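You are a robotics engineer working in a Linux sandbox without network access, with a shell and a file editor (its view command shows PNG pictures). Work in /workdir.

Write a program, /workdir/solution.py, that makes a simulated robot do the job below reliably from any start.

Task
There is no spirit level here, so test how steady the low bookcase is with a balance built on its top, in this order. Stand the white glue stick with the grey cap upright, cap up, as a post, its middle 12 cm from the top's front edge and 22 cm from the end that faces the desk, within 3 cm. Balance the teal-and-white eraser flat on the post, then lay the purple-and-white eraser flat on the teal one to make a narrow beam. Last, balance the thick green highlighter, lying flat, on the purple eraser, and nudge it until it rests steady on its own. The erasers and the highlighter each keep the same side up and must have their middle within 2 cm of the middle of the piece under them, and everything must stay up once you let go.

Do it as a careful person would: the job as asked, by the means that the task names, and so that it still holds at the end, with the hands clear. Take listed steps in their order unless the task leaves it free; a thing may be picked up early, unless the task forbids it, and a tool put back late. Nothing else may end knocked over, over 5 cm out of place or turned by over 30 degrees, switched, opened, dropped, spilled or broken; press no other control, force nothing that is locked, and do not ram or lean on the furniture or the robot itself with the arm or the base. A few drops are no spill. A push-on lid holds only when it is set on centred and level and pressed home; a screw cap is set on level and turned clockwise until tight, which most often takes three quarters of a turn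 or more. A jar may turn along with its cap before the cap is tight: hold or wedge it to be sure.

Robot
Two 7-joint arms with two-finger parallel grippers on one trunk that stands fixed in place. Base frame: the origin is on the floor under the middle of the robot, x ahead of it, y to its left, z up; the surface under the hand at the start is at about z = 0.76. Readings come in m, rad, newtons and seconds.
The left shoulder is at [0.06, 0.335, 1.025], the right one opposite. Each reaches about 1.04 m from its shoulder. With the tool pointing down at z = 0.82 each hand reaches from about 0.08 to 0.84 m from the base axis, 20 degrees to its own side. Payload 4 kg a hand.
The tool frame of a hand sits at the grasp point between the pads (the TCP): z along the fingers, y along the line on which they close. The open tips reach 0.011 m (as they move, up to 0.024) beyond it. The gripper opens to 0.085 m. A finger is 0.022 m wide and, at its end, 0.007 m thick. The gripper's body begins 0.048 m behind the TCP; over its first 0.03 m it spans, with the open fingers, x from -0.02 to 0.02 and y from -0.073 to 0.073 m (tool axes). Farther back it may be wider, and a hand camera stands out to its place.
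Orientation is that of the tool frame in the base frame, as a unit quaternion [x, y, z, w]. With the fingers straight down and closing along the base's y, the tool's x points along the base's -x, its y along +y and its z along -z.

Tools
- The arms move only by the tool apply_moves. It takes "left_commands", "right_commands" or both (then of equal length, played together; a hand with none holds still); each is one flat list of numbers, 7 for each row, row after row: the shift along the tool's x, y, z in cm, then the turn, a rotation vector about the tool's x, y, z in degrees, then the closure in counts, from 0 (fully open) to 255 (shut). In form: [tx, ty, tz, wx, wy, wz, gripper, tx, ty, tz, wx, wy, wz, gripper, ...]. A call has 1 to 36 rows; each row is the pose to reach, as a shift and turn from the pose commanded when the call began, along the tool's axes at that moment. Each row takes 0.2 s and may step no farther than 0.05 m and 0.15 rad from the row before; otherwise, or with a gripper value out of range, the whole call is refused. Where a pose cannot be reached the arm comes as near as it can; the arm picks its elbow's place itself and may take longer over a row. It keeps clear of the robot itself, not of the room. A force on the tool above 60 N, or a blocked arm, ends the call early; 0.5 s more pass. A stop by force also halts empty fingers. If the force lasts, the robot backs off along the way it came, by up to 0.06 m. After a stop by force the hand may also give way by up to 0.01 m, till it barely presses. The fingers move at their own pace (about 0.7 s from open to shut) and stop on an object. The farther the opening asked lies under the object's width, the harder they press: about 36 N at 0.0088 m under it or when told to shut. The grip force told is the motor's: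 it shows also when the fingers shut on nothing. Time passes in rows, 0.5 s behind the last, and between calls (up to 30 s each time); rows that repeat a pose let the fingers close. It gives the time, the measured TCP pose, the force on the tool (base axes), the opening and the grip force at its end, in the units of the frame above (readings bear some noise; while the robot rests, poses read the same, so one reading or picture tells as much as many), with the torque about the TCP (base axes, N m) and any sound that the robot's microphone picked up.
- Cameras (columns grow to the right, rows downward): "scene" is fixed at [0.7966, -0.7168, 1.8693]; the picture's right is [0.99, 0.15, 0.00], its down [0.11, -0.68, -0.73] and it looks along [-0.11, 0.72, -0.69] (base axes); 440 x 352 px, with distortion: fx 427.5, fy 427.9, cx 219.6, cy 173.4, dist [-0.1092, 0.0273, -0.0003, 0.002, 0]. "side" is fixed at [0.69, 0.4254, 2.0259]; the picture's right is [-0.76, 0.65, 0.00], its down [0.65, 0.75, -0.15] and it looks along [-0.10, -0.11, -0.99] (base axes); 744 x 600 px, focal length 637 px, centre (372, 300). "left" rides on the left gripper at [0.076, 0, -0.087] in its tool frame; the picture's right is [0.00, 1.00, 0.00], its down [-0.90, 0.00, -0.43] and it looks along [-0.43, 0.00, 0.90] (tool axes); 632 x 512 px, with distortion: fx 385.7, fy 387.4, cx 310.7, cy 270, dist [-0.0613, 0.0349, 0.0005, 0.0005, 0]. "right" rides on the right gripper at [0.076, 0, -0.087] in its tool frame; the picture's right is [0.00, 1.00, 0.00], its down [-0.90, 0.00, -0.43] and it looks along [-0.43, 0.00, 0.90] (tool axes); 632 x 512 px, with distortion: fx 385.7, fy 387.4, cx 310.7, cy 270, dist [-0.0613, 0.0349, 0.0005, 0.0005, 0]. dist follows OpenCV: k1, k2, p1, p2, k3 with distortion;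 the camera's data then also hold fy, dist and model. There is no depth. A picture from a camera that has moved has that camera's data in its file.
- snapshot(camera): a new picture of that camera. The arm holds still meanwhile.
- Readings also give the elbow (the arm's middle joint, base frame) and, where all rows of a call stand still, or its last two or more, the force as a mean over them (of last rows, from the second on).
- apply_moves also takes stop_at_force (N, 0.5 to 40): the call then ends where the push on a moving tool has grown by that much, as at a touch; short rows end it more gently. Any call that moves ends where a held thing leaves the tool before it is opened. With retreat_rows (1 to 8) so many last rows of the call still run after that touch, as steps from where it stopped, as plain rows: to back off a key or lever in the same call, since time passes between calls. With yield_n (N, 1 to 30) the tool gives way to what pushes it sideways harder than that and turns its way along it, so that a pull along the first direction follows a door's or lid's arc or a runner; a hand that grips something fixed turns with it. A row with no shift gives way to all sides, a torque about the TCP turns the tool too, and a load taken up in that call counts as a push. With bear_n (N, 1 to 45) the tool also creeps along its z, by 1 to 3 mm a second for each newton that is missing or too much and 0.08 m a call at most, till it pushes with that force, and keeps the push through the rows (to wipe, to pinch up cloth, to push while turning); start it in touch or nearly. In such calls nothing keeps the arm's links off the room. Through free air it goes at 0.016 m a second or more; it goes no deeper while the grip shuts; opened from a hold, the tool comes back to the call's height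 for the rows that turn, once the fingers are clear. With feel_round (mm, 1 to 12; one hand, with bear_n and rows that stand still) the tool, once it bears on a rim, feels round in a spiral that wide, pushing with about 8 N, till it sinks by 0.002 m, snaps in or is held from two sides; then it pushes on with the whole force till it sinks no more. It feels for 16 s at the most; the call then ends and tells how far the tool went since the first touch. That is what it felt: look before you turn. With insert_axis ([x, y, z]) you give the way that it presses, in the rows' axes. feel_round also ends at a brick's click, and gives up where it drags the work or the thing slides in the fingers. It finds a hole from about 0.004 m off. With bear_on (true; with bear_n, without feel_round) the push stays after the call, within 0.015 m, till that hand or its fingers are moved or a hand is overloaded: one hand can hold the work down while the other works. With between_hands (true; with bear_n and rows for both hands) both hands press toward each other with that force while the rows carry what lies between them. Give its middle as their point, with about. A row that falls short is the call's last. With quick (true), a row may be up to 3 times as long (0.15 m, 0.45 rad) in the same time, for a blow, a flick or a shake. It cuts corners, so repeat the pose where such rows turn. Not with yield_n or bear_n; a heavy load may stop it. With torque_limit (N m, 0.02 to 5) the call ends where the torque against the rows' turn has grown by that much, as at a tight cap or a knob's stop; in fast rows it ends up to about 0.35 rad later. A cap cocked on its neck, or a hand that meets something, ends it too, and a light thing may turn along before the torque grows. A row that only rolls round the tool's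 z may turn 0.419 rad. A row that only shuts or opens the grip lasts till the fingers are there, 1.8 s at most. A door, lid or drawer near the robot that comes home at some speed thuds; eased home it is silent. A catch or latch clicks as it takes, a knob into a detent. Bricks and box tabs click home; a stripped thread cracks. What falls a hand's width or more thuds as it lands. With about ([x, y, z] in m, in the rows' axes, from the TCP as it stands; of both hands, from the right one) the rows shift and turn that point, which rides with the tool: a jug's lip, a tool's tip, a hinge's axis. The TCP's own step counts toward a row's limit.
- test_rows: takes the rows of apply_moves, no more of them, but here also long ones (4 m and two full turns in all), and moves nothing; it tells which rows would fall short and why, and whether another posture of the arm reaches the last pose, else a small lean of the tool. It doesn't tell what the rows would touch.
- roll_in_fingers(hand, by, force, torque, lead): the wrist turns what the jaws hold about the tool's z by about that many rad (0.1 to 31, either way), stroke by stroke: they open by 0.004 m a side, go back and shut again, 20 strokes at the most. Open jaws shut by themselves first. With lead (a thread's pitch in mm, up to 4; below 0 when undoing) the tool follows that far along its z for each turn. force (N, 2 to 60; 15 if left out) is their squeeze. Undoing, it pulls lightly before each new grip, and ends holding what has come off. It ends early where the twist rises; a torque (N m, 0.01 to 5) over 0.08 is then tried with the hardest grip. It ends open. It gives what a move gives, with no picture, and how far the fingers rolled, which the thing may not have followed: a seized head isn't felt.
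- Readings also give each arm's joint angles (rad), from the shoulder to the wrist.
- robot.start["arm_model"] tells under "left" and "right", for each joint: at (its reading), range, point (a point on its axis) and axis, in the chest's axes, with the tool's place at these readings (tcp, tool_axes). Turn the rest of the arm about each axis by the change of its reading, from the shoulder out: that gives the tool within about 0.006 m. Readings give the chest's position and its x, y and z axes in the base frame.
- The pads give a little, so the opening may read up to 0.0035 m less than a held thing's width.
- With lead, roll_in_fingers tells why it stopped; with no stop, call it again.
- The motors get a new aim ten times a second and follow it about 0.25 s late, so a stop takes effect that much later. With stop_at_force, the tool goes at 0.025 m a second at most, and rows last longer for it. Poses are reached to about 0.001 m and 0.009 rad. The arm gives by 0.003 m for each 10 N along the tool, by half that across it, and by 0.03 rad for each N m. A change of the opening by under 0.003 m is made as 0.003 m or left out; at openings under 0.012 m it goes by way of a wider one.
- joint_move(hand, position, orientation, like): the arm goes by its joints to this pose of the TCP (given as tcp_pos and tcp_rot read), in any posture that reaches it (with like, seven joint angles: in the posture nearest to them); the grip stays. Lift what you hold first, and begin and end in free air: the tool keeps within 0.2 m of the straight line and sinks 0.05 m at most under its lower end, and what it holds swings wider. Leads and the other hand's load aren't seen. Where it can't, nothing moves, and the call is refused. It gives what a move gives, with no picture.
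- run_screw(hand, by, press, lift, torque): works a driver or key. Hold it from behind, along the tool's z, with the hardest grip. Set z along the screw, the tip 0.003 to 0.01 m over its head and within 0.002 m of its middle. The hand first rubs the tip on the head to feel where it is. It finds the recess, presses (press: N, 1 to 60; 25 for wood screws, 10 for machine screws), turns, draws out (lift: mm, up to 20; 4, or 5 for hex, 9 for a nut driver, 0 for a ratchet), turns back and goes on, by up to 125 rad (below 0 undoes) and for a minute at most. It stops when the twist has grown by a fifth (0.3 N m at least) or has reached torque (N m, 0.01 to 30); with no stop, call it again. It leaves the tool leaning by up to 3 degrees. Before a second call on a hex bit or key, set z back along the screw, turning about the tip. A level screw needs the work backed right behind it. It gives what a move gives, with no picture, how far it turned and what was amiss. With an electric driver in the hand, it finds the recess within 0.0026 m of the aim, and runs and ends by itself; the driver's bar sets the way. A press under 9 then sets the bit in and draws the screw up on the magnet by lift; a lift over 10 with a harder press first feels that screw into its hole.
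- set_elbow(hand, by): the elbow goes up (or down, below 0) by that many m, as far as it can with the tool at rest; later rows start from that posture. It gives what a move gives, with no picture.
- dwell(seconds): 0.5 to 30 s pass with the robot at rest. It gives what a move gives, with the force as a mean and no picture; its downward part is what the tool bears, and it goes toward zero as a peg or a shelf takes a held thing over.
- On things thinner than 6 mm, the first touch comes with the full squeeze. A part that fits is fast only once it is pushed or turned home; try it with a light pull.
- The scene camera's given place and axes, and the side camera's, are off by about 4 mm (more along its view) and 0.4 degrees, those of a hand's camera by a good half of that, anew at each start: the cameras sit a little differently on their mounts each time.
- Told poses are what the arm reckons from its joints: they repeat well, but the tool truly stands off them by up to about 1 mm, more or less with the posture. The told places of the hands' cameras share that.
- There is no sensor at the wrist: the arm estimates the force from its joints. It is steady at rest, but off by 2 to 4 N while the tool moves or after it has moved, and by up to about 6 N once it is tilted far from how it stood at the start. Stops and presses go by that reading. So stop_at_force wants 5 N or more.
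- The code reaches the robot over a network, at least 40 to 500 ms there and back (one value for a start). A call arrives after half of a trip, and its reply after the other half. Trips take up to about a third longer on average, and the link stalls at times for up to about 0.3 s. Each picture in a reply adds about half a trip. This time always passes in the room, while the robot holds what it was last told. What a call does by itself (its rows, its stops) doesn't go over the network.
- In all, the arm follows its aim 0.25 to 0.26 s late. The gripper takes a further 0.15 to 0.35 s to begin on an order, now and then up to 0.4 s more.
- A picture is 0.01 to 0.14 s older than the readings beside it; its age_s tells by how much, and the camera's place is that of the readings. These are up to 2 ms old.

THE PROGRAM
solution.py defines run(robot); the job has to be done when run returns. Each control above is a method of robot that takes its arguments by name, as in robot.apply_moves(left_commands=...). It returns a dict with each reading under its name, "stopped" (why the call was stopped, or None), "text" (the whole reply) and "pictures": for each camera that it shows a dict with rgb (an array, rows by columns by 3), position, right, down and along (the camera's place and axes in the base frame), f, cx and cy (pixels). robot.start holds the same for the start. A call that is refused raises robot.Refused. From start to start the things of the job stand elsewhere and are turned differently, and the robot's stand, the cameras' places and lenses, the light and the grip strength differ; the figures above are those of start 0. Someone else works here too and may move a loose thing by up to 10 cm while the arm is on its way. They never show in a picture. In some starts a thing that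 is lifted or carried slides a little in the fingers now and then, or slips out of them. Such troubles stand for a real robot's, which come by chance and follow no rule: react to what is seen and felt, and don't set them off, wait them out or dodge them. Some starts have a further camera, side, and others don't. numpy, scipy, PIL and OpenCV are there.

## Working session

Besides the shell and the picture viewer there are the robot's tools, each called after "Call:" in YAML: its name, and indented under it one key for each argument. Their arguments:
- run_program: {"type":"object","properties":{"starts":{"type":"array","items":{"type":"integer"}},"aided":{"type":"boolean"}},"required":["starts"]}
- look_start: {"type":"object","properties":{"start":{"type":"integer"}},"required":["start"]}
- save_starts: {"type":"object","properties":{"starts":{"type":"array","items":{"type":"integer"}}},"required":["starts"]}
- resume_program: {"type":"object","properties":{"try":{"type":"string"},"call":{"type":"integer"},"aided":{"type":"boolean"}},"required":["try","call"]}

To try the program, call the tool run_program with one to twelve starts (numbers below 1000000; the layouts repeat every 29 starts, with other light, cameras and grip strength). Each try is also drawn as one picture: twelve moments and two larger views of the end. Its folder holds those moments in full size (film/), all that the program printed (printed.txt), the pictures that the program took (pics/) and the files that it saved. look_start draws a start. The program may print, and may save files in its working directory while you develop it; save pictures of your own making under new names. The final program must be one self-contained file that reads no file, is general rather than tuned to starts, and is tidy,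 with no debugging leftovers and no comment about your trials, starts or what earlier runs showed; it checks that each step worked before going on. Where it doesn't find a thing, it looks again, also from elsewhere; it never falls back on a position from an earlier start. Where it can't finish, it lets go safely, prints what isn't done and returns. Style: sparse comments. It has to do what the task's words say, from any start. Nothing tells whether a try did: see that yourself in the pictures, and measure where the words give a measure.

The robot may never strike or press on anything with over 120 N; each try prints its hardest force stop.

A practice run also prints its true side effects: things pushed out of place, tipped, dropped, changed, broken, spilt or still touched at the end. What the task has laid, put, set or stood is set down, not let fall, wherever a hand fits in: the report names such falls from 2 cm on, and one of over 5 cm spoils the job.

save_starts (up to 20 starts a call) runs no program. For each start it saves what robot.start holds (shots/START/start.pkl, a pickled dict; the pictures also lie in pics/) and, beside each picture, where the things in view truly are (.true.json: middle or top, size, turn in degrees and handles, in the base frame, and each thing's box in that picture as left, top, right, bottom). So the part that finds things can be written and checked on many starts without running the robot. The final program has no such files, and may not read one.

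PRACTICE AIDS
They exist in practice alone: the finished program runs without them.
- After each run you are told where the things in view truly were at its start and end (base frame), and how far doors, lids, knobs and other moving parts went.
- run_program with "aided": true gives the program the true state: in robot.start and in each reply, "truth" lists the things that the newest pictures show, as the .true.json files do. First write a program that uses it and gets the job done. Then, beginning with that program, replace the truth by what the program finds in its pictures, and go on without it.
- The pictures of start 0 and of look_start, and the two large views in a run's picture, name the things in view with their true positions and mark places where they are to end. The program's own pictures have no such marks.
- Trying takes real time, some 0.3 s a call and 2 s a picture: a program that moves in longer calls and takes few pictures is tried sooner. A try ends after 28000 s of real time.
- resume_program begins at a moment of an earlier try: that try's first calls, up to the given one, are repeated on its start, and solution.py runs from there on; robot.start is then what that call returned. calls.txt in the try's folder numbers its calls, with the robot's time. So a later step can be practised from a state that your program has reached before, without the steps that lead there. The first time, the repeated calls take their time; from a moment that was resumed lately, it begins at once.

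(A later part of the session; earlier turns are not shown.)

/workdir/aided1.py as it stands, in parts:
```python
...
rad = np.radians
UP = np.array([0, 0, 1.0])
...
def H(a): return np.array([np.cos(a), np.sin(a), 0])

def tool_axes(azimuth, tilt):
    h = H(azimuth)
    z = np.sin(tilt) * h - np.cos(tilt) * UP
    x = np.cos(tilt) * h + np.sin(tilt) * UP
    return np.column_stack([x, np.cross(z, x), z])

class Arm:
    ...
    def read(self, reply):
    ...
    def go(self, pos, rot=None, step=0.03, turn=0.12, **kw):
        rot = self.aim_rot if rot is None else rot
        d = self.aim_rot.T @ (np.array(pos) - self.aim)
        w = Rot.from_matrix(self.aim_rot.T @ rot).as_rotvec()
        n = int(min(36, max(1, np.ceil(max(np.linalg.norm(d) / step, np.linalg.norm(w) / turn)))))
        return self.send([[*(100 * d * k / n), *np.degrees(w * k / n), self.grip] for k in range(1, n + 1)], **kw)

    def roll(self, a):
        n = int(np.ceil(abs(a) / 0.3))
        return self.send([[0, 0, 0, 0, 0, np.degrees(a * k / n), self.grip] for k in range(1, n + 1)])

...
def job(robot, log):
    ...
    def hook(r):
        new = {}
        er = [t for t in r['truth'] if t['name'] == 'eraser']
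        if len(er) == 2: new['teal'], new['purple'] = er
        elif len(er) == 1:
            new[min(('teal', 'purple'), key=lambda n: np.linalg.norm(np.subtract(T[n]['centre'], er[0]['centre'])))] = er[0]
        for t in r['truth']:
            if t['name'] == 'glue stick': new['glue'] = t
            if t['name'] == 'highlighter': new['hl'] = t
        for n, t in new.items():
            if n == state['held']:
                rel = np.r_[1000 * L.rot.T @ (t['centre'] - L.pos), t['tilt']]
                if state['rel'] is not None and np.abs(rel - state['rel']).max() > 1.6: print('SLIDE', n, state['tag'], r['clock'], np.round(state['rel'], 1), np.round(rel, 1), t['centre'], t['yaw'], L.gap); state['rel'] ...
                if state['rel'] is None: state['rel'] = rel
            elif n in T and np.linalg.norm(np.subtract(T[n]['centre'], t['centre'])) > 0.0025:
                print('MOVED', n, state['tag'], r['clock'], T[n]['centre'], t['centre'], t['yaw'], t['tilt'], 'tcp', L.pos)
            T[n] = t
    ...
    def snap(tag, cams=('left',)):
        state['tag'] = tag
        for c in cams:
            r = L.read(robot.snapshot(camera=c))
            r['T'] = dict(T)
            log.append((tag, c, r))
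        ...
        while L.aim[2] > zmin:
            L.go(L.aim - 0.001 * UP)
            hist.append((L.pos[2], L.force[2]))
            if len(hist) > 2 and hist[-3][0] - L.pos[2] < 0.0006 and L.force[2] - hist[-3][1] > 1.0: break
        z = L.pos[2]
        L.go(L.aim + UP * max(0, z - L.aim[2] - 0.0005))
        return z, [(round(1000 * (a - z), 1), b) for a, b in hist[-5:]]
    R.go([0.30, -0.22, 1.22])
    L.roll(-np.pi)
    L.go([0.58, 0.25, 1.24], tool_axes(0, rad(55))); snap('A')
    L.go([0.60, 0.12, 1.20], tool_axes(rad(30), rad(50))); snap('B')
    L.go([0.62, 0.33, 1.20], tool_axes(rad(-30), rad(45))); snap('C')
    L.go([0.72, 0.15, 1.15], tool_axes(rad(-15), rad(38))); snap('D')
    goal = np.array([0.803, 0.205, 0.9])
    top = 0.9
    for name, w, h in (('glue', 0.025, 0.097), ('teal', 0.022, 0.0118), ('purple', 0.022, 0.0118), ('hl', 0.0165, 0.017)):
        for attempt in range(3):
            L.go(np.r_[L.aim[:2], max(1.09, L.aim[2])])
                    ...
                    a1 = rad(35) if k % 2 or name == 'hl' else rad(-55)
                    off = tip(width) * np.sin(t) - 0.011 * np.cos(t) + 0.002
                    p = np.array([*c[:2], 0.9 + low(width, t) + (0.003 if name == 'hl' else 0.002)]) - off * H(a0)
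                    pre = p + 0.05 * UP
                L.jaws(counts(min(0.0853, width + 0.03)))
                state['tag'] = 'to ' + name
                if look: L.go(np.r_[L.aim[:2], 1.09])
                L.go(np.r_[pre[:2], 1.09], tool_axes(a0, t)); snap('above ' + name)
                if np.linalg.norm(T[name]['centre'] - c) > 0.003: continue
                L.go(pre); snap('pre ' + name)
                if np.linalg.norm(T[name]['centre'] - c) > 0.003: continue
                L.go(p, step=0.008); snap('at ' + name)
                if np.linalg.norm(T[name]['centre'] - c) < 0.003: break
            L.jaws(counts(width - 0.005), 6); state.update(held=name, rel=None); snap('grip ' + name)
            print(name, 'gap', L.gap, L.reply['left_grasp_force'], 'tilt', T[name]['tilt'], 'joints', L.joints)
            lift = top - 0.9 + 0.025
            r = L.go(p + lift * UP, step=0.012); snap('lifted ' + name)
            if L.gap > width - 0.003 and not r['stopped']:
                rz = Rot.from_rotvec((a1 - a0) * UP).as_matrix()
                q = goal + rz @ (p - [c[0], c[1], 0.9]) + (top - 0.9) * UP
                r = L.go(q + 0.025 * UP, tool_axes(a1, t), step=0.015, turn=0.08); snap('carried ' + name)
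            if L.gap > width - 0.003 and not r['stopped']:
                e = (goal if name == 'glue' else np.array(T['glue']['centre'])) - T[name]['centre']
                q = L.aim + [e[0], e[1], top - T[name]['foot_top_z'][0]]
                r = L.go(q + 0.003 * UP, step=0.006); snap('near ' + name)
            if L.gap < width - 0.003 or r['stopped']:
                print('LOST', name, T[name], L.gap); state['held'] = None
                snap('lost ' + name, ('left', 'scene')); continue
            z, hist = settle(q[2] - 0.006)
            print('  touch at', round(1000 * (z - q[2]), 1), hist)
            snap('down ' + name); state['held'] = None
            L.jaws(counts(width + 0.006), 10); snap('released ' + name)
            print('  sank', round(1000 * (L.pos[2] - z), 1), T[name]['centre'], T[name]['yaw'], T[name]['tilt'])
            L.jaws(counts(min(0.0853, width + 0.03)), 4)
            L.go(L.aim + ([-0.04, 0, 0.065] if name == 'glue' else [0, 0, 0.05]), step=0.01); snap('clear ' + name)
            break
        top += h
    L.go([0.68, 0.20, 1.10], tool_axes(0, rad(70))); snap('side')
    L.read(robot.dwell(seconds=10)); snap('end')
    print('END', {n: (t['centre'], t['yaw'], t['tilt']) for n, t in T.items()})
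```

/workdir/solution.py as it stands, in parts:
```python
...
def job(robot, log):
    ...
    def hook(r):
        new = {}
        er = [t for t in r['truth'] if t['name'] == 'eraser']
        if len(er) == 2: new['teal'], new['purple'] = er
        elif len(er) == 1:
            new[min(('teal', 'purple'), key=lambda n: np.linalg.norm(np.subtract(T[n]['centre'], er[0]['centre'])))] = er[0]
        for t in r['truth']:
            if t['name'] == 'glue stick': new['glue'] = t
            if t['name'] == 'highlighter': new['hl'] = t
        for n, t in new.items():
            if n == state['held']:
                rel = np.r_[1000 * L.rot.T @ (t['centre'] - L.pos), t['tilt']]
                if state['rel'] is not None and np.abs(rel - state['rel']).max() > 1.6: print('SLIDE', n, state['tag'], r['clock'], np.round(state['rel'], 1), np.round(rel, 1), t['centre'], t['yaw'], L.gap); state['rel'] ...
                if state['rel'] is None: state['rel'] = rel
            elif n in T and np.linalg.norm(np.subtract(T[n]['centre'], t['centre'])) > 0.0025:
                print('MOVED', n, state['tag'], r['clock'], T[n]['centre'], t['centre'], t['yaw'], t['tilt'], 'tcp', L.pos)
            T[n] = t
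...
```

Call:
run_program:
  starts: [0,1,2,3]
  aided: true

```text
start 0: the program crashed; ended at 8 s after 4 calls; force stops 0; side effects: none; picture: runs/006_start0/film.png
truly, at the start (base frame, m): glue stick middle [0.818, 0.064, 0.948], turned -11.0 degrees; low bookcase top top [0.838, 0.37, 0.9], turned -90.0 degrees; eraser middle [0.73, 0.38, 0.906], turned -90.0 degrees; eraser middle [0.74, 0.03, 0.906], turned 0.0 degrees; highlighter middle [0.78, 0.1, 0.908], turned 0.0 degrees; mug middle [0.53, -0.2, 0.807], turned -50.0 degrees; code slip middle [0.51, -0.325, 0.761], its own corners [[0.457, -0.355, 0.76], [0.556, -0.365, 0.76], [0.563, -0.296, 0.76], [0.464, -0.285, 0.76]], 100% lying open
truly, at the end (base frame, m): glue stick middle [0.818, 0.064, 0.948], turned -11.0 degrees; low bookcase top top [0.838, 0.37, 0.9], turned -90.0 degrees; eraser middle [0.73, 0.38, 0.906], turned -90.0 degrees; eraser middle [0.74, 0.03, 0.906], turned 0.0 degrees; highlighter middle [0.78, 0.1, 0.908], turned 0.0 degrees; desk fan vanes middle [0.803, 0.58, 1.165], turned to 0.0 degrees (shut 0.0, open 180.0)
truly, parts that move: desk fan vanes turns from 0 (shut) to 180 (open) degrees: 0 at the start, 0 to 0 on the way, 0 at the end
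Traceback (most recent call last):
  File "solution.py", line 65, in run
    try: job(robot, log)
         ~~~^^^^^^^^^^^^
  File "solution.py", line 107, in job
    L.go([0.58, 0.25, 1.24], tool_axes(0, rad(55))); snap('A')
                                                     ~~~~^^^^^
  File "solution.py", line 93, in snap
    r = L.read(robot.snapshot(camera=c))
  File "solution.py", line 28, in read
    self.pos = np.array(reply[s + "_tcp_pos"], float)
                        ~~~~~^^^^^^^^^^^^^^^^
KeyError: 'left_tcp_pos'

start 1: the program crashed; ended at 9 s after 4 calls; force stops 0; side effects: none; picture: runs/006_start1/film.png
truly, at the start (base frame, m): glue stick middle [0.692, 0.308, 0.948], turned 103.0 degrees; low bookcase top top [0.838, 0.37, 0.9], turned -90.0 degrees; eraser middle [0.73, 0.38, 0.906], turned -90.0 degrees; eraser middle [0.74, 0.03, 0.906], turned 0.0 degrees; highlighter middle [0.78, 0.1, 0.908], turned 0.0 degrees; mug middle [0.53, -0.2, 0.807], turned -50.0 degrees
truly, at the end (base frame, m): glue stick middle [0.692, 0.308, 0.948], turned 103.0 degrees; low bookcase top top [0.838, 0.37, 0.9], turned -90.0 degrees; eraser middle [0.73, 0.38, 0.906], turned -90.0 degrees; eraser middle [0.74, 0.03, 0.906], turned 0.0 degrees; highlighter middle [0.78, 0.1, 0.908], turned 0.0 degrees; desk fan vanes middle [0.803, 0.58, 1.165], turned to 0.0 degrees (shut 0.0, open 180.0)
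truly, parts that move: desk fan vanes turns from 0 (shut) to 180 (open) degrees: 0 at the start, 0 to 0 on the way, 0 at the end
Traceback (most recent call last):
  File "solution.py", line 65, in run
    try: job(robot, log)
         ~~~^^^^^^^^^^^^
  File "solution.py", line 107, in job
    L.go([0.58, 0.25, 1.24], tool_axes(0, rad(55))); snap('A')
                                                     ~~~~^^^^^
  File "solution.py", line 93, in snap
    r = L.read(robot.snapshot(camera=c))
  File "solution.py", line 28, in read
    self.pos = np.array(reply[s + "_tcp_pos"], float)
                        ~~~~~^^^^^^^^^^^^^^^^
KeyError: 'left_tcp_pos'

start 2: the program crashed; ended at 8 s after 4 calls; force stops 0; side effects: none; picture: runs/006_start2/film.png
truly, at the start (base frame, m): glue stick middle [0.693, 0.443, 0.948], turned -101.0 degrees; low bookcase top top [0.838, 0.37, 0.9], turned -90.0 degrees; eraser middle [0.73, 0.38, 0.906], turned -90.0 degrees; eraser middle [0.74, 0.03, 0.906], turned 0.0 degrees; highlighter middle [0.78, 0.1, 0.908], turned 0.0 degrees
truly, at the end (base frame, m): glue stick middle [0.693, 0.443, 0.948], turned -101.0 degrees; low bookcase top top [0.838, 0.37, 0.9], turned -90.0 degrees; eraser middle [0.73, 0.38, 0.906], turned -90.0 degrees; eraser middle [0.74, 0.03, 0.906], turned 0.0 degrees; highlighter middle [0.78, 0.1, 0.908], turned 0.0 degrees; desk fan vanes middle [0.803, 0.58, 1.165], turned to 0.0 degrees (shut 0.0, open 180.0)
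truly, parts that move: desk fan vanes turns from 0 (shut) to 180 (open) degrees: 0 at the start, 0 to 0 on the way, 0 at the end
Traceback (most recent call last):
  File "solution.py", line 65, in run
    try: job(robot, log)
         ~~~^^^^^^^^^^^^
  File "solution.py", line 107, in job
    L.go([0.58, 0.25, 1.24], tool_axes(0, rad(55))); snap('A')
                                                     ~~~~^^^^^
  File "solution.py", line 93, in snap
    r = L.read(robot.snapshot(camera=c))
  File "solution.py", line 28, in read
    self.pos = np.array(reply[s + "_tcp_pos"], float)
                        ~~~~~^^^^^^^^^^^^^^^^
KeyError: 'left_tcp_pos'

start 3: the program crashed; ended at 6 s after 4 calls; force stops 0; side effects: none; picture: runs/006_start3/film.png
truly, at the start (base frame, m): glue stick middle [0.89, 0.397, 0.948], turned -84.0 degrees; low bookcase top top [0.838, 0.37, 0.9], turned -90.0 degrees; eraser middle [0.73, 0.38, 0.906], turned -90.0 degrees; eraser middle [0.74, 0.03, 0.906], turned 0.0 degrees; highlighter middle [0.78, 0.1, 0.908], turned 0.0 degrees
truly, at the end (base frame, m): glue stick middle [0.89, 0.397, 0.948], turned -84.0 degrees; low bookcase top top [0.838, 0.37, 0.9], turned -90.0 degrees; eraser middle [0.73, 0.38, 0.906], turned -90.0 degrees; eraser middle [0.74, 0.03, 0.906], turned 0.0 degrees; highlighter middle [0.78, 0.1, 0.908], turned 0.0 degrees
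OFF [0.58 0.25 1.24] [0.3642 0.2785 1.1638] chest axes: [[1.0, 0.0, 0.0], [0.0, 1.0, 0.0], [0.0, 0.0, 1.0]]
Traceback (most recent call last):
  File "solution.py", line 65, in run
    try: job(robot, log)
         ~~~^^^^^^^^^^^^
  File "solution.py", line 107, in job
    L.go([0.58, 0.25, 1.24], tool_axes(0, rad(55))); snap('A')
                                                     ~~~~^^^^^
  File "solution.py", line 93, in snap
    r = L.read(robot.snapshot(camera=c))
  File "solution.py", line 28, in read
    self.pos = np.array(reply[s + "_tcp_pos"], float)
                        ~~~~~^^^^^^^^^^^^^^^^
KeyError: 'left_tcp_pos'
```

```bash
cd /workdir; cat runs/006_start3/calls.txt; python3 -c "
import pickle,os
for i in sorted(int(x) for x in os.listdir('shots'))[:32]:
    s=pickle.load(open(f'shots/{i}/start.pkl','rb')); print(i,s['left_joint angles'],s['right_joint angles'][-1], s['left_tcp_rot'][0])
" | sed -n '1,12p'
sed -i "s/r = L.read(robot.snapshot(camera=c))/r = robot.snapshot(camera=c); hook(r); r['pos'], r['rot'], r['gap'] = L.pos, L.rot, L.gap/; s/r\['text'\].split('\\\\n')\[-1\]/r['text']/; s/r\['clock'\]/r.get('clock')/g" solution.py; grep -n "OFF" solution.py
```

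```text
1 2.5 s apply_moves
2 3.9 s apply_moves
3 4.9 s apply_moves
4 5.2 s snapshot
0 [-0.059, 0.084, -0.351, 1.365, 0.031, 1.695, 2.854] 2.503 -0.001
1 [1.042, -0.175, 0.806, 1.485, 0.127, 1.778, 2.922] 2.353 -0.001
2 [1.758, -0.426, 1.353, 1.506, 0.422, 1.717, 2.782] 2.377 0.0
3 [-1.742, -0.382, -1.299, 1.457, -0.377, 1.773, -2.756] 2.379 0.002
4 [-0.805, 0.466, -1.681, 1.431, 0.471, 1.745, 2.34] 2.389 0.0
5 [0.077, 0.012, -0.106, 1.499, 0.002, 1.634, 2.957] 2.48 0.0
6 [-0.894, 0.429, -1.703, 1.424, 0.433, 1.759, 2.405] 2.487 0.0
7 [2.04, -0.499, 1.419, 1.396, 0.508, 1.796, 2.623] 2.396 0.0
8 [0.583, -0.056, 0.119, 1.426, 0.005, 1.77, 2.677] 2.409 0.0
9 [-0.979, 0.391, -1.742, 1.354, 0.4, 1.838, 2.475] 2.389 0.0
10 [2.054, -0.504, 1.148, 1.447, 0.478, 1.88, 2.342] 2.496 0.001
11 [-0.88, 0.538, -1.813, 1.506, 0.529, 1.751, 2.274] 2.403 0.0
45:            if np.linalg.norm(self.aim - self.pos) > 0.004: print('OFF', self.aim, self.pos, r['text'])
```

Call:
run_program:
  starts: [3]
  aided: true

```text
start 3: the program ran to its end; ended at 230 s after 182 calls; force stops 0; side effects: none; picture: runs/007_start3/film.png
truly, at the start (base frame, m): glue stick middle [0.89, 0.397, 0.948], turned -84.0 degrees; low bookcase top top [0.838, 0.37, 0.9], turned -90.0 degrees; eraser middle [0.73, 0.38, 0.906], turned -90.0 degrees; eraser middle [0.74, 0.03, 0.906], turned 0.0 degrees; highlighter middle [0.78, 0.1, 0.908], turned 0.0 degrees
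truly, at the end (base frame, m): glue stick middle [0.89, 0.397, 0.948], turned -84.0 degrees; low bookcase top top [0.838, 0.37, 0.9], turned -90.0 degrees; eraser middle [0.73, 0.38, 0.906], turned -90.0 degrees; eraser middle [0.74, 0.03, 0.906], turned 0.0 degrees; highlighter middle [0.78, 0.1, 0.908], turned 0.0 degrees; desk fan speed dial middle [0.775, 0.58, 0.947], turned to 0.0 degrees (shut 0.0, open 120.0)
truly, parts that move: desk fan speed dial turns from 0 (shut) to 120 (open) degrees: 0 at the start, 0 to 0 on the way, 0 at the end
ight_grasp_force: 0.0
right_joint angles: [0.562, -0.094, 0.117, 1.388, 0.012, 1.848, 2.7]
right_elbow: [0.0301, -0.355, 1.444]
left joints allow a turn about the tool's z of: [5.236, -1.047]
chest position: [0.0003, -0.0001, 1.0247]
chest axes: [[1.0, 0.0, 0.0], [0.0, 1.0, 0.0], [0.0, 0.0, 1.0]]
hl gap 0.0112 0.0 tilt 0 joints [-2.773 -1.115 -1.539  2.234 -1.435  1.168 -1.983]
SLIDE hl grip hl 214.7 [ -11.7 -583.2 -104.6    0. ] [-105.8 -583.4    7.1    0. ] [0.78, 0.1, 0.908] 0.0 0.0112
OFF [0.77033639 0.1        1.0748461 ] [0.3066 0.4571 0.9039] clock: 214.7
left_tcp_pos: [0.3066, 0.4571, 0.9039]
left_tcp_rot: [-0.36, 0.922, 0.066, 0.125]
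left_ft_force: [-0.7, 1.1, 0.6]
left_ft_torque: [-0.34, -0.21, -0.01]
left_finger_gap: 0.0112
left_grasp_force: 0.0
left_joint angles: [-2.386, -0.934, -1.084, 2.433, -1.049, 1.192, -2.061]
left_elbow: [0.3022, 0.089, 1.2709]
right_tcp_pos: [0.3004, -0.2202, 1.2204]
right_tcp_rot: [0.0, 1.0, 0.0, 0.0]
right_ft_force: [-1.1, -2.1, 0.6]
right_ft_torque: [0.14, -0.12, 0.2]
right_finger_gap: 0.0851
right_grasp_force: 0.1
right_joint angles: [0.562, -0.094, 0.117, 1.388, 0.012, 1.848, 2.7]
right_elbow: [0.0301, -0.355, 1.444]
left joints allow a turn about the tool's z of: [6.283, -1.396]
chest position: [0.0003, -0.0001, 1.0247]
chest axes: [[1.0, 0.0, 0.0], [0.0, 1.0, 0.0], [0.0, 0.0, 1.0]]
LOST hl {'name': 'highlighter', 'centre': [0.78, 0.1, 0.908], 'size': [0.122, 0.017, 0.017], 'yaw': 0.0, 'tilt': 0, 'foot_top_z': [0.9, 0.917]} 0.0112
OFF [0.68 0.2  1.1 ] [0.3988 0.4021 0.9898] clock: 218.1
left_tcp_pos: [0.3988, 0.4021, 0.9898]
left_tcp_rot: [-0.365, 0.923, -0.025, -0.12]
left_ft_force: [-2.1, -1.4, 0.7]
left_ft_torque: [0.17, -0.34, -0.1]
left_finger_gap: 0.0112
left_grasp_force: 0.1
left_joint angles: [-2.621, -0.949, -1.382, 1.665, -0.777, 1.862, -2.628]
left_elbow: [0.355, 0.149, 1.2638]
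right_tcp_pos: [0.3002, -0.2203, 1.2205]
right_tcp_rot: [0.0, 1.0, 0.0, 0.0]
right_ft_force: [-0.2, -3.0, 1.0]
right_ft_torque: [0.29, 0.02, 0.25]
right_finger_gap: 0.0851
right_grasp_force: 0.0
right_joint angles: [0.562, -0.096, 0.117, 1.388, 0.012, 1.848, 2.7]
right_elbow: [0.0301, -0.355, 1.444]
left joints allow a turn about the tool's z of: [6.283, -0.524]
chest position: [0.0003, -0.0001, 1.0247]
chest axes: [[1.0, 0.0, 0.0], [0.0, 1.0, 0.0], [0.0, 0.0, 1.0]]
END {'teal': ([0.73, 0.38, 0.906], -90.0, 0), 'purple': ([0.74, 0.03, 0.906], 0.0, 0), 'glue': ([0.89, 0.397, 0.948], -84.0, 0), 'hl': ([0.78, 0.1, 0.908], 0.0, 0)}
```

```bash
cd /workdir; python3 - <<'E'
s=open('solution.py').read()
s=s.replace("    L.roll(-np.pi)\n","""    rot = tool_axes(0, rad(45))
    L.read(robot.joint_move(hand='left', position=[0.48, 0.28, 1.24], orientation=Rot.from_matrix(rot).as_quat().tolist(), like=[0, 0, 0, 1.6, 0, 0.7, 0]))
    L.aim, L.aim_rot = np.array([0.48, 0.28, 1.24]), rot
    print('ready', L.pos, L.joints, L.reply['clock'])
""")
s=s.replace("print('OFF', self.aim, self.pos, r['text'])","print('OFF', self.aim, self.pos, self.joints, {k: v for k, v in r.items() if not k.startswith(('left_', 'right_', 'chest', 'text', 'truth', 'pictures'))})")
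open('solution.py','w').write(s)
E
cp solution.py aided1.py
```

```text
(no output)
```

Call:
run_program:
  starts: [0,2,3]
  aided: true

```text
start 0: the program ran to its end; ended at 166 s after 134 calls; force stops 0; side effects: none; picture: runs/008_start0/film.png
truly, at the start (base frame, m): glue stick middle [0.818, 0.064, 0.948], turned -11.0 degrees; low bookcase top top [0.838, 0.37, 0.9], turned -90.0 degrees; eraser middle [0.73, 0.38, 0.906], turned -90.0 degrees; eraser middle [0.74, 0.03, 0.906], turned 0.0 degrees; highlighter middle [0.78, 0.1, 0.908], turned 0.0 degrees; mug middle [0.53, -0.2, 0.807], turned -50.0 degrees; code slip middle [0.51, -0.325, 0.761], its own corners [[0.457, -0.355, 0.76], [0.556, -0.365, 0.76], [0.563, -0.296, 0.76], [0.464, -0.285, 0.76]], 100% lying open
truly, at the end (base frame, m): glue stick middle [0.803, 0.204, 0.948], turned 8.0 degrees; low bookcase top top [0.838, 0.37, 0.9], turned -90.0 degrees; eraser middle [0.803, 0.205, 1.003], turned -55.0 degrees; eraser middle [0.802, 0.203, 1.014], turned -55.0 degrees; highlighter middle [0.803, 0.203, 1.028], turned 35.0 degrees; desk fan plug middle [0.988, 0.34, 1.03], turned -90.0 degrees; desk lamp plug middle [0.988, 0.05, 1.03], turned -90.0 degrees; desk fan cord middle [0.954, 0.397, 0.922]; desk lamp cord middle [0.923, -0.041, 0.893]; desk fan vanes middle [0.803, 0.58, 1.165], turned to 0.0 degrees (shut 0.0, open 180.0); paperback middle [0.802, 0.346, 0.728], turned -90.0 degrees; desk fan speed dial middle [0.775, 0.58, 0.947], turned to 0.0 degrees (shut 0.0, open 120.0); desk fan middle [0.845, 0.58, 1.099], turned -90.0 degrees; paperback middle [0.802, 0.384, 0.735], turned -90.0 degrees; paperback middle [0.802, 0.42,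 0.739], turned -90.0 degrees
truly, parts that move: desk fan vanes turns from 0 (shut) to 180 (open) degrees: 0 at the start, 0 to 0 on the way, 0 at the end; desk fan speed dial turns from 0 (shut) to 120 (open) degrees: 0 at the start, 0 to 0 on the way, 0 at the end; desk lamp switch slides from 0 (shut) to 2 (open) mm: -0 at the start, -0 to -0 on the way, -0 at the end
ready [0.4799 0.2801 1.2402] [ 0.073 -0.251 -0.108  1.731  0.138  0.894 -0.229] 11.6
glue gap 0.0248 17.4 tilt 0 joints [ 0.225  0.766 -0.201  1.337  0.585  0.201 -0.489]
  touch at -0.3 [(np.float64(0.8), np.float64(-2.2)), (np.float64(0.7), np.float64(-2.3)), (np.float64(0.0), np.float64(-2.1)), (np.float64(0.0), np.float64(-0.5)), (np.float64(0.0), np.float64(0.8))]
  sank -0.5 [0.803, 0.205, 0.948] 8.0 0
MOVED teal above teal 57.5 [0.73, 0.38, 0.906] [0.711, 0.461, 0.906] -90.0 0 tcp [0.7241 0.3804 0.9738]
teal gap 0.0619 21.2 tilt 0 joints [-0.532  0.627 -0.37   1.719  0.133  0.152  0.182]
  touch at 0.3 [(np.float64(2.1), np.float64(-1.3)), (np.float64(0.7), np.float64(-1.8)), (np.float64(0.0), np.float64(0.6)), (np.float64(0.0), np.float64(1.5)), (np.float64(0.0), np.float64(2.6))]
  sank -1.3 [0.803, 0.205, 1.003] -55.0 0
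purple gap 0.022 17.4 tilt 0 joints [ 0.648  0.763  0.154  1.356  0.548  0.49  -0.986]
SLIDE purple carried purple 109.0 [-6.6 -0.3 23.6  0. ] [-6.6  1.4 24.4  0. ] [0.802, 0.204, 1.016] -55.0 0.022
  touch at 0.5 [(np.float64(1.7), np.float64(-1.0)), (np.float64(1.4), np.float64(-1.4)), (np.float64(0.0), np.float64(-0.9)), (np.float64(0.0), np.float64(0.3)), (np.float64(0.0), np.float64(2.1))]
  sank -0.7 [0.803, 0.203, 1.014] -55.0 0
hl gap 0.0155 17.3 tilt 1 joints [ 0.529  0.768  0.199  1.353  0.349  0.407 -0.709]
  touch at -1.6 [(np.float64(1.7), np.float64(-2.1)), (np.float64(0.7), np.float64(-1.7)), (np.float64(0.1), np.float64(-1.6)), (np.float64(0.0), np.float64(-0.1)), (np.float64(0.0), np.float64(1.3))]
  sank -0.1 [0.803, 0.203, 1.028] 35.0 0
END {'teal': ([0.803, 0.205, 1.003], -55.0, 0), 'purple': ([0.802, 0.203, 1.014], -55.0, 0), 'glue': ([0.803, 0.204, 0.948], 8.0, 0), 'hl': ([0.803, 0.203, 1.028], 35.0, 0)}

start 2: the program ran to its end; ended at 171 s after 128 calls; force stops 0; side effects: none; picture: runs/008_start2/film.png
truly, at the start (base frame, m): glue stick middle [0.693, 0.443, 0.948], turned -101.0 degrees; low bookcase top top [0.838, 0.37, 0.9], turned -90.0 degrees; eraser middle [0.73, 0.38, 0.906], turned -90.0 degrees; eraser middle [0.74, 0.03, 0.906], turned 0.0 degrees; highlighter middle [0.78, 0.1, 0.908], turned 0.0 degrees
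truly, at the end (base frame, m): glue stick middle [0.802, 0.206, 0.948], turned -130.0 degrees; low bookcase top top [0.838, 0.37, 0.9], turned -90.0 degrees; eraser middle [0.802, 0.206, 1.003], turned -55.0 degrees; eraser middle [0.802, 0.206, 1.014], turned -55.0 degrees; highlighter middle [0.802, 0.206, 1.028], turned 35.0 degrees; desk fan plug middle [0.988, 0.34, 1.03], turned -90.0 degrees; desk lamp plug middle [0.988, 0.05, 1.03], turned -90.0 degrees; desk fan cord middle [0.954, 0.397, 0.922]; desk lamp cord middle [0.923, -0.041, 0.893]; desk fan vanes middle [0.803, 0.58, 1.165], turned to 0.0 degrees (shut 0.0, open 180.0); paperback middle [0.802, 0.346, 0.728], turned -90.0 degrees; desk fan speed dial middle [0.775, 0.58, 0.947], turned to 0.0 degrees (shut 0.0, open 120.0); desk fan middle [0.845, 0.58, 1.099], turned -90.0 degrees; paperback middle [0.802, 0.384, 0.735], turned -90.0 degrees; paperback middle [0.802, 0.42, 0.739], turned -90.0 degrees
truly, parts that move: desk fan vanes turns from 0 (shut) to 180 (open) degrees: 0 at the start, 0 to 0 on the way, 0 at the end; desk fan speed dial turns from 0 (shut) to 120 (open) degrees: 0 at the start, 0 to 0 on the way, 0 at the end; desk lamp switch slides from 0 (shut) to 2 (open) mm: -0 at the start, -0 to -0 on the way, -0 at the end
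ready [0.4803 0.2802 1.2397] [ 0.099 -0.251 -0.089  1.735  0.143  0.892 -0.239] 11.7
glue gap 0.0243 19.1 tilt 0 joints [ 0.178  0.48   0.288  1.899  1.78   0.18  -2.115]
SLIDE glue lifted glue 42.0 [-15.7  -1.2  21.9   0. ] [-28.9  -1.2  27.9   0. ] [0.8, 0.206, 0.96] -130.0 0.0243
  touch at 0.8 [(np.float64(0.7), np.float64(-2.3)), (np.float64(0.9), np.float64(-2.3)), (np.float64(0.0), np.float64(-0.6)), (np.float64(0.0), np.float64(0.8)), (np.float64(0.0), np.float64(2.3))]
  sank -0.3 [0.802, 0.206, 0.948] -130.0 0
teal gap 0.0621 18.6 tilt 0 joints [-0.326  0.625 -0.333  1.705  0.709  0.178 -0.538]
  touch at -0.3 [(np.float64(1.0), np.float64(-0.1)), (np.float64(0.8), np.float64(-0.1)), (np.float64(0.0), np.float64(0.0)), (np.float64(0.0), np.float64(2.3)), (np.float64(0.0), np.float64(3.2))]
  sank -0.3 [0.803, 0.206, 1.003] -55.0 0
purple gap 0.0221 19.2 tilt 0 joints [ 0.438  0.777 -0.232  1.354  0.988  0.618 -1.271]
SLIDE purple carried purple 110.3 [-6.9 -0.6 23.5  0. ] [-8.   0.  25.4  1. ] [0.803, 0.206, 1.017] -55.0 0.0221
  touch at -0.3 [(np.float64(2.8), np.float64(-1.1)), (np.float64(1.4), np.float64(-1.0)), (np.float64(0.2), np.float64(-0.4)), (np.float64(0.0), np.float64(1.3)), (np.float64(0.0), np.float64(3.0))]
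  sank -0.9 [0.802, 0.206, 1.014] -55.0 0
hl gap 0.0157 20.0 tilt 0 joints [ 0.377  0.77  -0.082  1.344  0.749  0.487 -0.995]
  touch at -1.5 [(np.float64(2.2), np.float64(-0.4)), (np.float64(2.1), np.float64(-0.4)), (np.float64(0.5), np.float64(0.1)), (np.float64(0.1), np.float64(1.6)), (np.float64(0.0), np.float64(3.5))]
  sank -0.6 [0.802, 0.206, 1.028] 35.0 0
END {'teal': ([0.802, 0.206, 1.003], -55.0, 0), 'purple': ([0.802, 0.206, 1.014], -55.0, 0), 'glue': ([0.802, 0.206, 0.948], -130.0, 0), 'hl': ([0.802, 0.206, 1.028], 35.0, 0)}

start 3: the program ran to its end; ended at 224 s after 154 calls; force stops 0; side effects: none; picture: runs/008_start3/film.png
truly, at the start (base frame, m): glue stick middle [0.89, 0.397, 0.948], turned -84.0 degrees; low bookcase top top [0.838, 0.37, 0.9], turned -90.0 degrees; eraser middle [0.73, 0.38, 0.906], turned -90.0 degrees; eraser middle [0.74, 0.03, 0.906], turned 0.0 degrees; highlighter middle [0.78, 0.1, 0.908], turned 0.0 degrees
truly, at the end (base frame, m): glue stick middle [0.803, 0.204, 0.948], turned -102.0 degrees; low bookcase top top [0.838, 0.37, 0.9], turned -90.0 degrees; eraser middle [0.804, 0.204, 1.003], turned -55.0 degrees; eraser middle [0.804, 0.204, 1.014], turned -55.0 degrees; highlighter middle [0.803, 0.204, 1.028], turned 35.0 degrees; desk fan plug middle [0.988, 0.34, 1.03], turned -90.0 degrees; desk lamp plug middle [0.988, 0.05, 1.03], turned -90.0 degrees; desk fan cord middle [0.954, 0.397, 0.922]; desk lamp cord middle [0.923, -0.041, 0.893]; desk fan vanes middle [0.803, 0.58, 1.165], turned to 0.0 degrees (shut 0.0, open 180.0); paperback middle [0.802, 0.346, 0.728], turned -90.0 degrees; desk fan speed dial middle [0.775, 0.58, 0.947], turned to 0.0 degrees (shut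 0.0, open 120.0); desk fan middle [0.845, 0.58, 1.099], turned -90.0 degrees; paperback middle [0.802, 0.384, 0.735], turned -90.0 degrees; paperback middle [0.802, 0.42, 0.739], turned -90.0 degrees
truly, parts that move: desk fan vanes turns from 0 (shut) to 180 (open) degrees: 0 at the start, 0 to 0 on the way, 0 at the end; desk fan speed dial turns from 0 (shut) to 120 (open) degrees: 0 at the start, 0 to 0 on the way, 0 at the end; desk lamp switch slides from 0 (shut) to 2 (open) mm: -0 at the start, -0 to -0 on the way, -0 at the end
loat64(1.9)), (np.float64(0.0), np.float64(4.0)), (np.float64(0.0), np.float64(6.5))]
  sank -0.5 [0.803, 0.204, 0.948] -102.0 0
teal gap 0.0621 20.0 tilt 0 joints [-0.267  0.613 -0.239  1.712  0.44   0.143 -0.297]
SLIDE teal lifted teal 79.1 [-6.6 -1.1 17.6  0. ] [-126.4  -30.2   77.3    2. ] [0.694, 0.345, 0.906] -82.0 0.057
STOP stopped in row 5 (left hand): the held thing left the tool; the commanded pose is now the measured one
SLIDE teal carried teal None [-126.4  -30.2   77.3    2. ] [-123.2  -30.5   79.9    0. ] [0.698, 0.346, 0.906] -82.0 0.057
LOST teal {'name': 'eraser', 'centre': [0.698, 0.346, 0.906], 'size': [0.062, 0.022, 0.012], 'yaw': -82.0, 'tilt': 0, 'foot_top_z': [0.9, 0.912]} 0.057
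teal gap 0.0621 20.1 tilt 0 joints [ 0.089  0.538  0.093  1.831  0.607  0.103 -0.752]
SLIDE teal carried teal None [-7.8 -1.3 17.   0. ] [-7.8 -1.6 18.8  0. ] [0.802, 0.206, 1.027] -55.0 0.0621
  touch at -0.7 [(np.float64(1.5), np.float64(2.2)), (np.float64(1.4), np.float64(2.1)), (np.float64(0.1), np.float64(1.8)), (np.float64(0.0), np.float64(3.4)), (np.float64(0.0), np.float64(5.0))]
  sank -0.2 [0.804, 0.204, 1.003] -55.0 0
MOVED purple above purple 126.6 [0.74, 0.03, 0.906] [0.787, 0.04, 0.906] 0.0 0 tcp [0.7297 0.03   0.9783]
MOVED purple pre purple None [0.787, 0.04, 0.906] [0.806, 0.045, 0.906] 0.0 0 tcp [0.7297 0.03   0.9783]
MOVED purple pre purple 128.1 [0.806, 0.045, 0.906] [0.812, 0.046, 0.906] 0.0 0 tcp [0.7299 0.0302 0.9785]
purple gap 0.0221 20.1 tilt 0 joints [ 0.44   0.887 -0.084  1.1    0.661  0.613 -0.915]
SLIDE purple lifted purple 150.2 [-7.1 -1.9 23.4  0. ] [-7.6  0.2 22.8  0. ] [0.802, 0.205, 1.04] -55.0 0.0221
  touch at 0.5 [(np.float64(3.4), np.float64(1.9)), (np.float64(1.6), np.float64(2.8)), (np.float64(0.5), np.float64(2.5)), (np.float64(0.4), np.float64(2.5)), (np.float64(0.0), np.float64(5.3))]
  sank 0.0 [0.804, 0.204, 1.014] -55.0 0
hl gap 0.0157 20.9 tilt 1 joints [ 0.468  0.764  0.089  1.347  0.503  0.433 -0.817]
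SLIDE hl lifted hl 188.9 [-5.9 -1.2 21.8  1. ] [-6.3 -1.7 24.3  1. ] [0.803, 0.207, 1.052] 35.0 0.0157
  touch at -1.6 [(np.float64(2.2), np.float64(2.6)), (np.float64(1.2), np.float64(1.1)), (np.float64(0.1), np.float64(2.1)), (np.float64(0.1), np.float64(3.0)), (np.float64(0.0), np.float64(4.6))]
  sank 0.1 [0.803, 0.204, 1.028] 35.0 0
END {'teal': ([0.804, 0.204, 1.003], -55.0, 0), 'purple': ([0.804, 0.204, 1.014], -55.0, 0), 'glue': ([0.803, 0.204, 0.948], -102.0, 0), 'hl': ([0.803, 0.204, 1.028], 35.0, 0)}
```

```bash
cd /workdir; python3 - <<'E'
s=open('solution.py').read()
s=s.replace("""            lift = top - 0.9 + 0.025
            r = L.go(p + lift * UP, step=0.012); snap('lifted ' + name)
            if L.gap > width - 0.003 and not r['stopped']:
                rz = Rot.from_rotvec((a1 - a0) * UP).as_matrix()
                q = goal + rz @ (p - [c[0], c[1], 0.9]) + (top - 0.9) * UP
                r = L.go(q + 0.025 * UP, tool_axes(a1, t), step=0.015, turn=0.08); snap('carried ' + name)
""","""            r = L.go(p + 0.03 * UP, step=0.008); snap('lifted ' + name)
            rz = Rot.from_rotvec((a1 - a0) * UP).as_matrix()
            q = goal + rz @ (p - [c[0], c[1], 0.9]) + (top - 0.9) * UP
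            if name != 'glue':
                away = H(np.arctan2(c[1] - goal[1], c[0] - goal[0]))
                s = q + away * 0.10
                if L.gap > width - 0.003 and not r['stopped']:
                    r = L.go(np.r_[s[:2], p[2] + 0.03], step=0.015); snap('staged ' + name)
                if L.gap > width - 0.003 and not r['stopped']:
                    r = L.go(np.r_[s[:2], q[2] + 0.02], step=0.015); snap('risen ' + name)
            if L.gap > width - 0.003 and not r['stopped']:
                r = L.go(q + 0.02 * UP, tool_axes(a1, t), step=0.015, turn=0.08); snap('carried ' + name)
""")
s=s.replace("print('ready', L.pos, L.joints, L.reply['clock'])","")
s=s.replace("print(name, 'gap', L.gap, L.reply['left_grasp_force'], 'tilt', T[name]['tilt'], 'joints', L.joints)","")
s=s.replace("print('  touch at', round(1000 * (z - q[2]), 1), hist)","")
s=s.replace("print('  sank', round(1000 * (L.pos[2] - z), 1), T[name]['centre'], T[name]['yaw'], T[name]['tilt'])","")
s=s.replace(".max() > 1.6",".max() > 3").replace("print('LOST', name, T[name], L.gap)","L.read(robot.dwell(seconds=2)); print('LOST', name, T[name]['centre'], T[name]['yaw'], T[name]['tilt'], L.gap, L.pos, [k for k in r if 'sound' in k or 'hear' in k])")
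s=s.replace("print('END', {n: (t['centre'], t['yaw'], t['tilt']) for n, t in T.items()})","")
s=s.replace("    L.go([0.68, 0.20, 1.10], tool_axes(0, rad(70))); snap('side')\n    L.read(robot.dwell(seconds=10)); snap('end')","    L.go([0.68, 0.20, 1.10], tool_axes(0, rad(70))); snap('side')\n    L.go([0.75, 0.20, 1.12], tool_axes(0, rad(40))); snap('end')")
s=s.replace("if np.linalg.norm(T[name]['centre'] - c) > 0.003: continue\n                L.go(p, step","if np.linalg.norm(T[name]['centre'] - c) > 0.003: L.read(robot.dwell(seconds=1.5)); continue\n                L.go(p, step")
open('solution.py','w').write(s)
E
cp solution.py aided1.py
```

```text
(no output)
```

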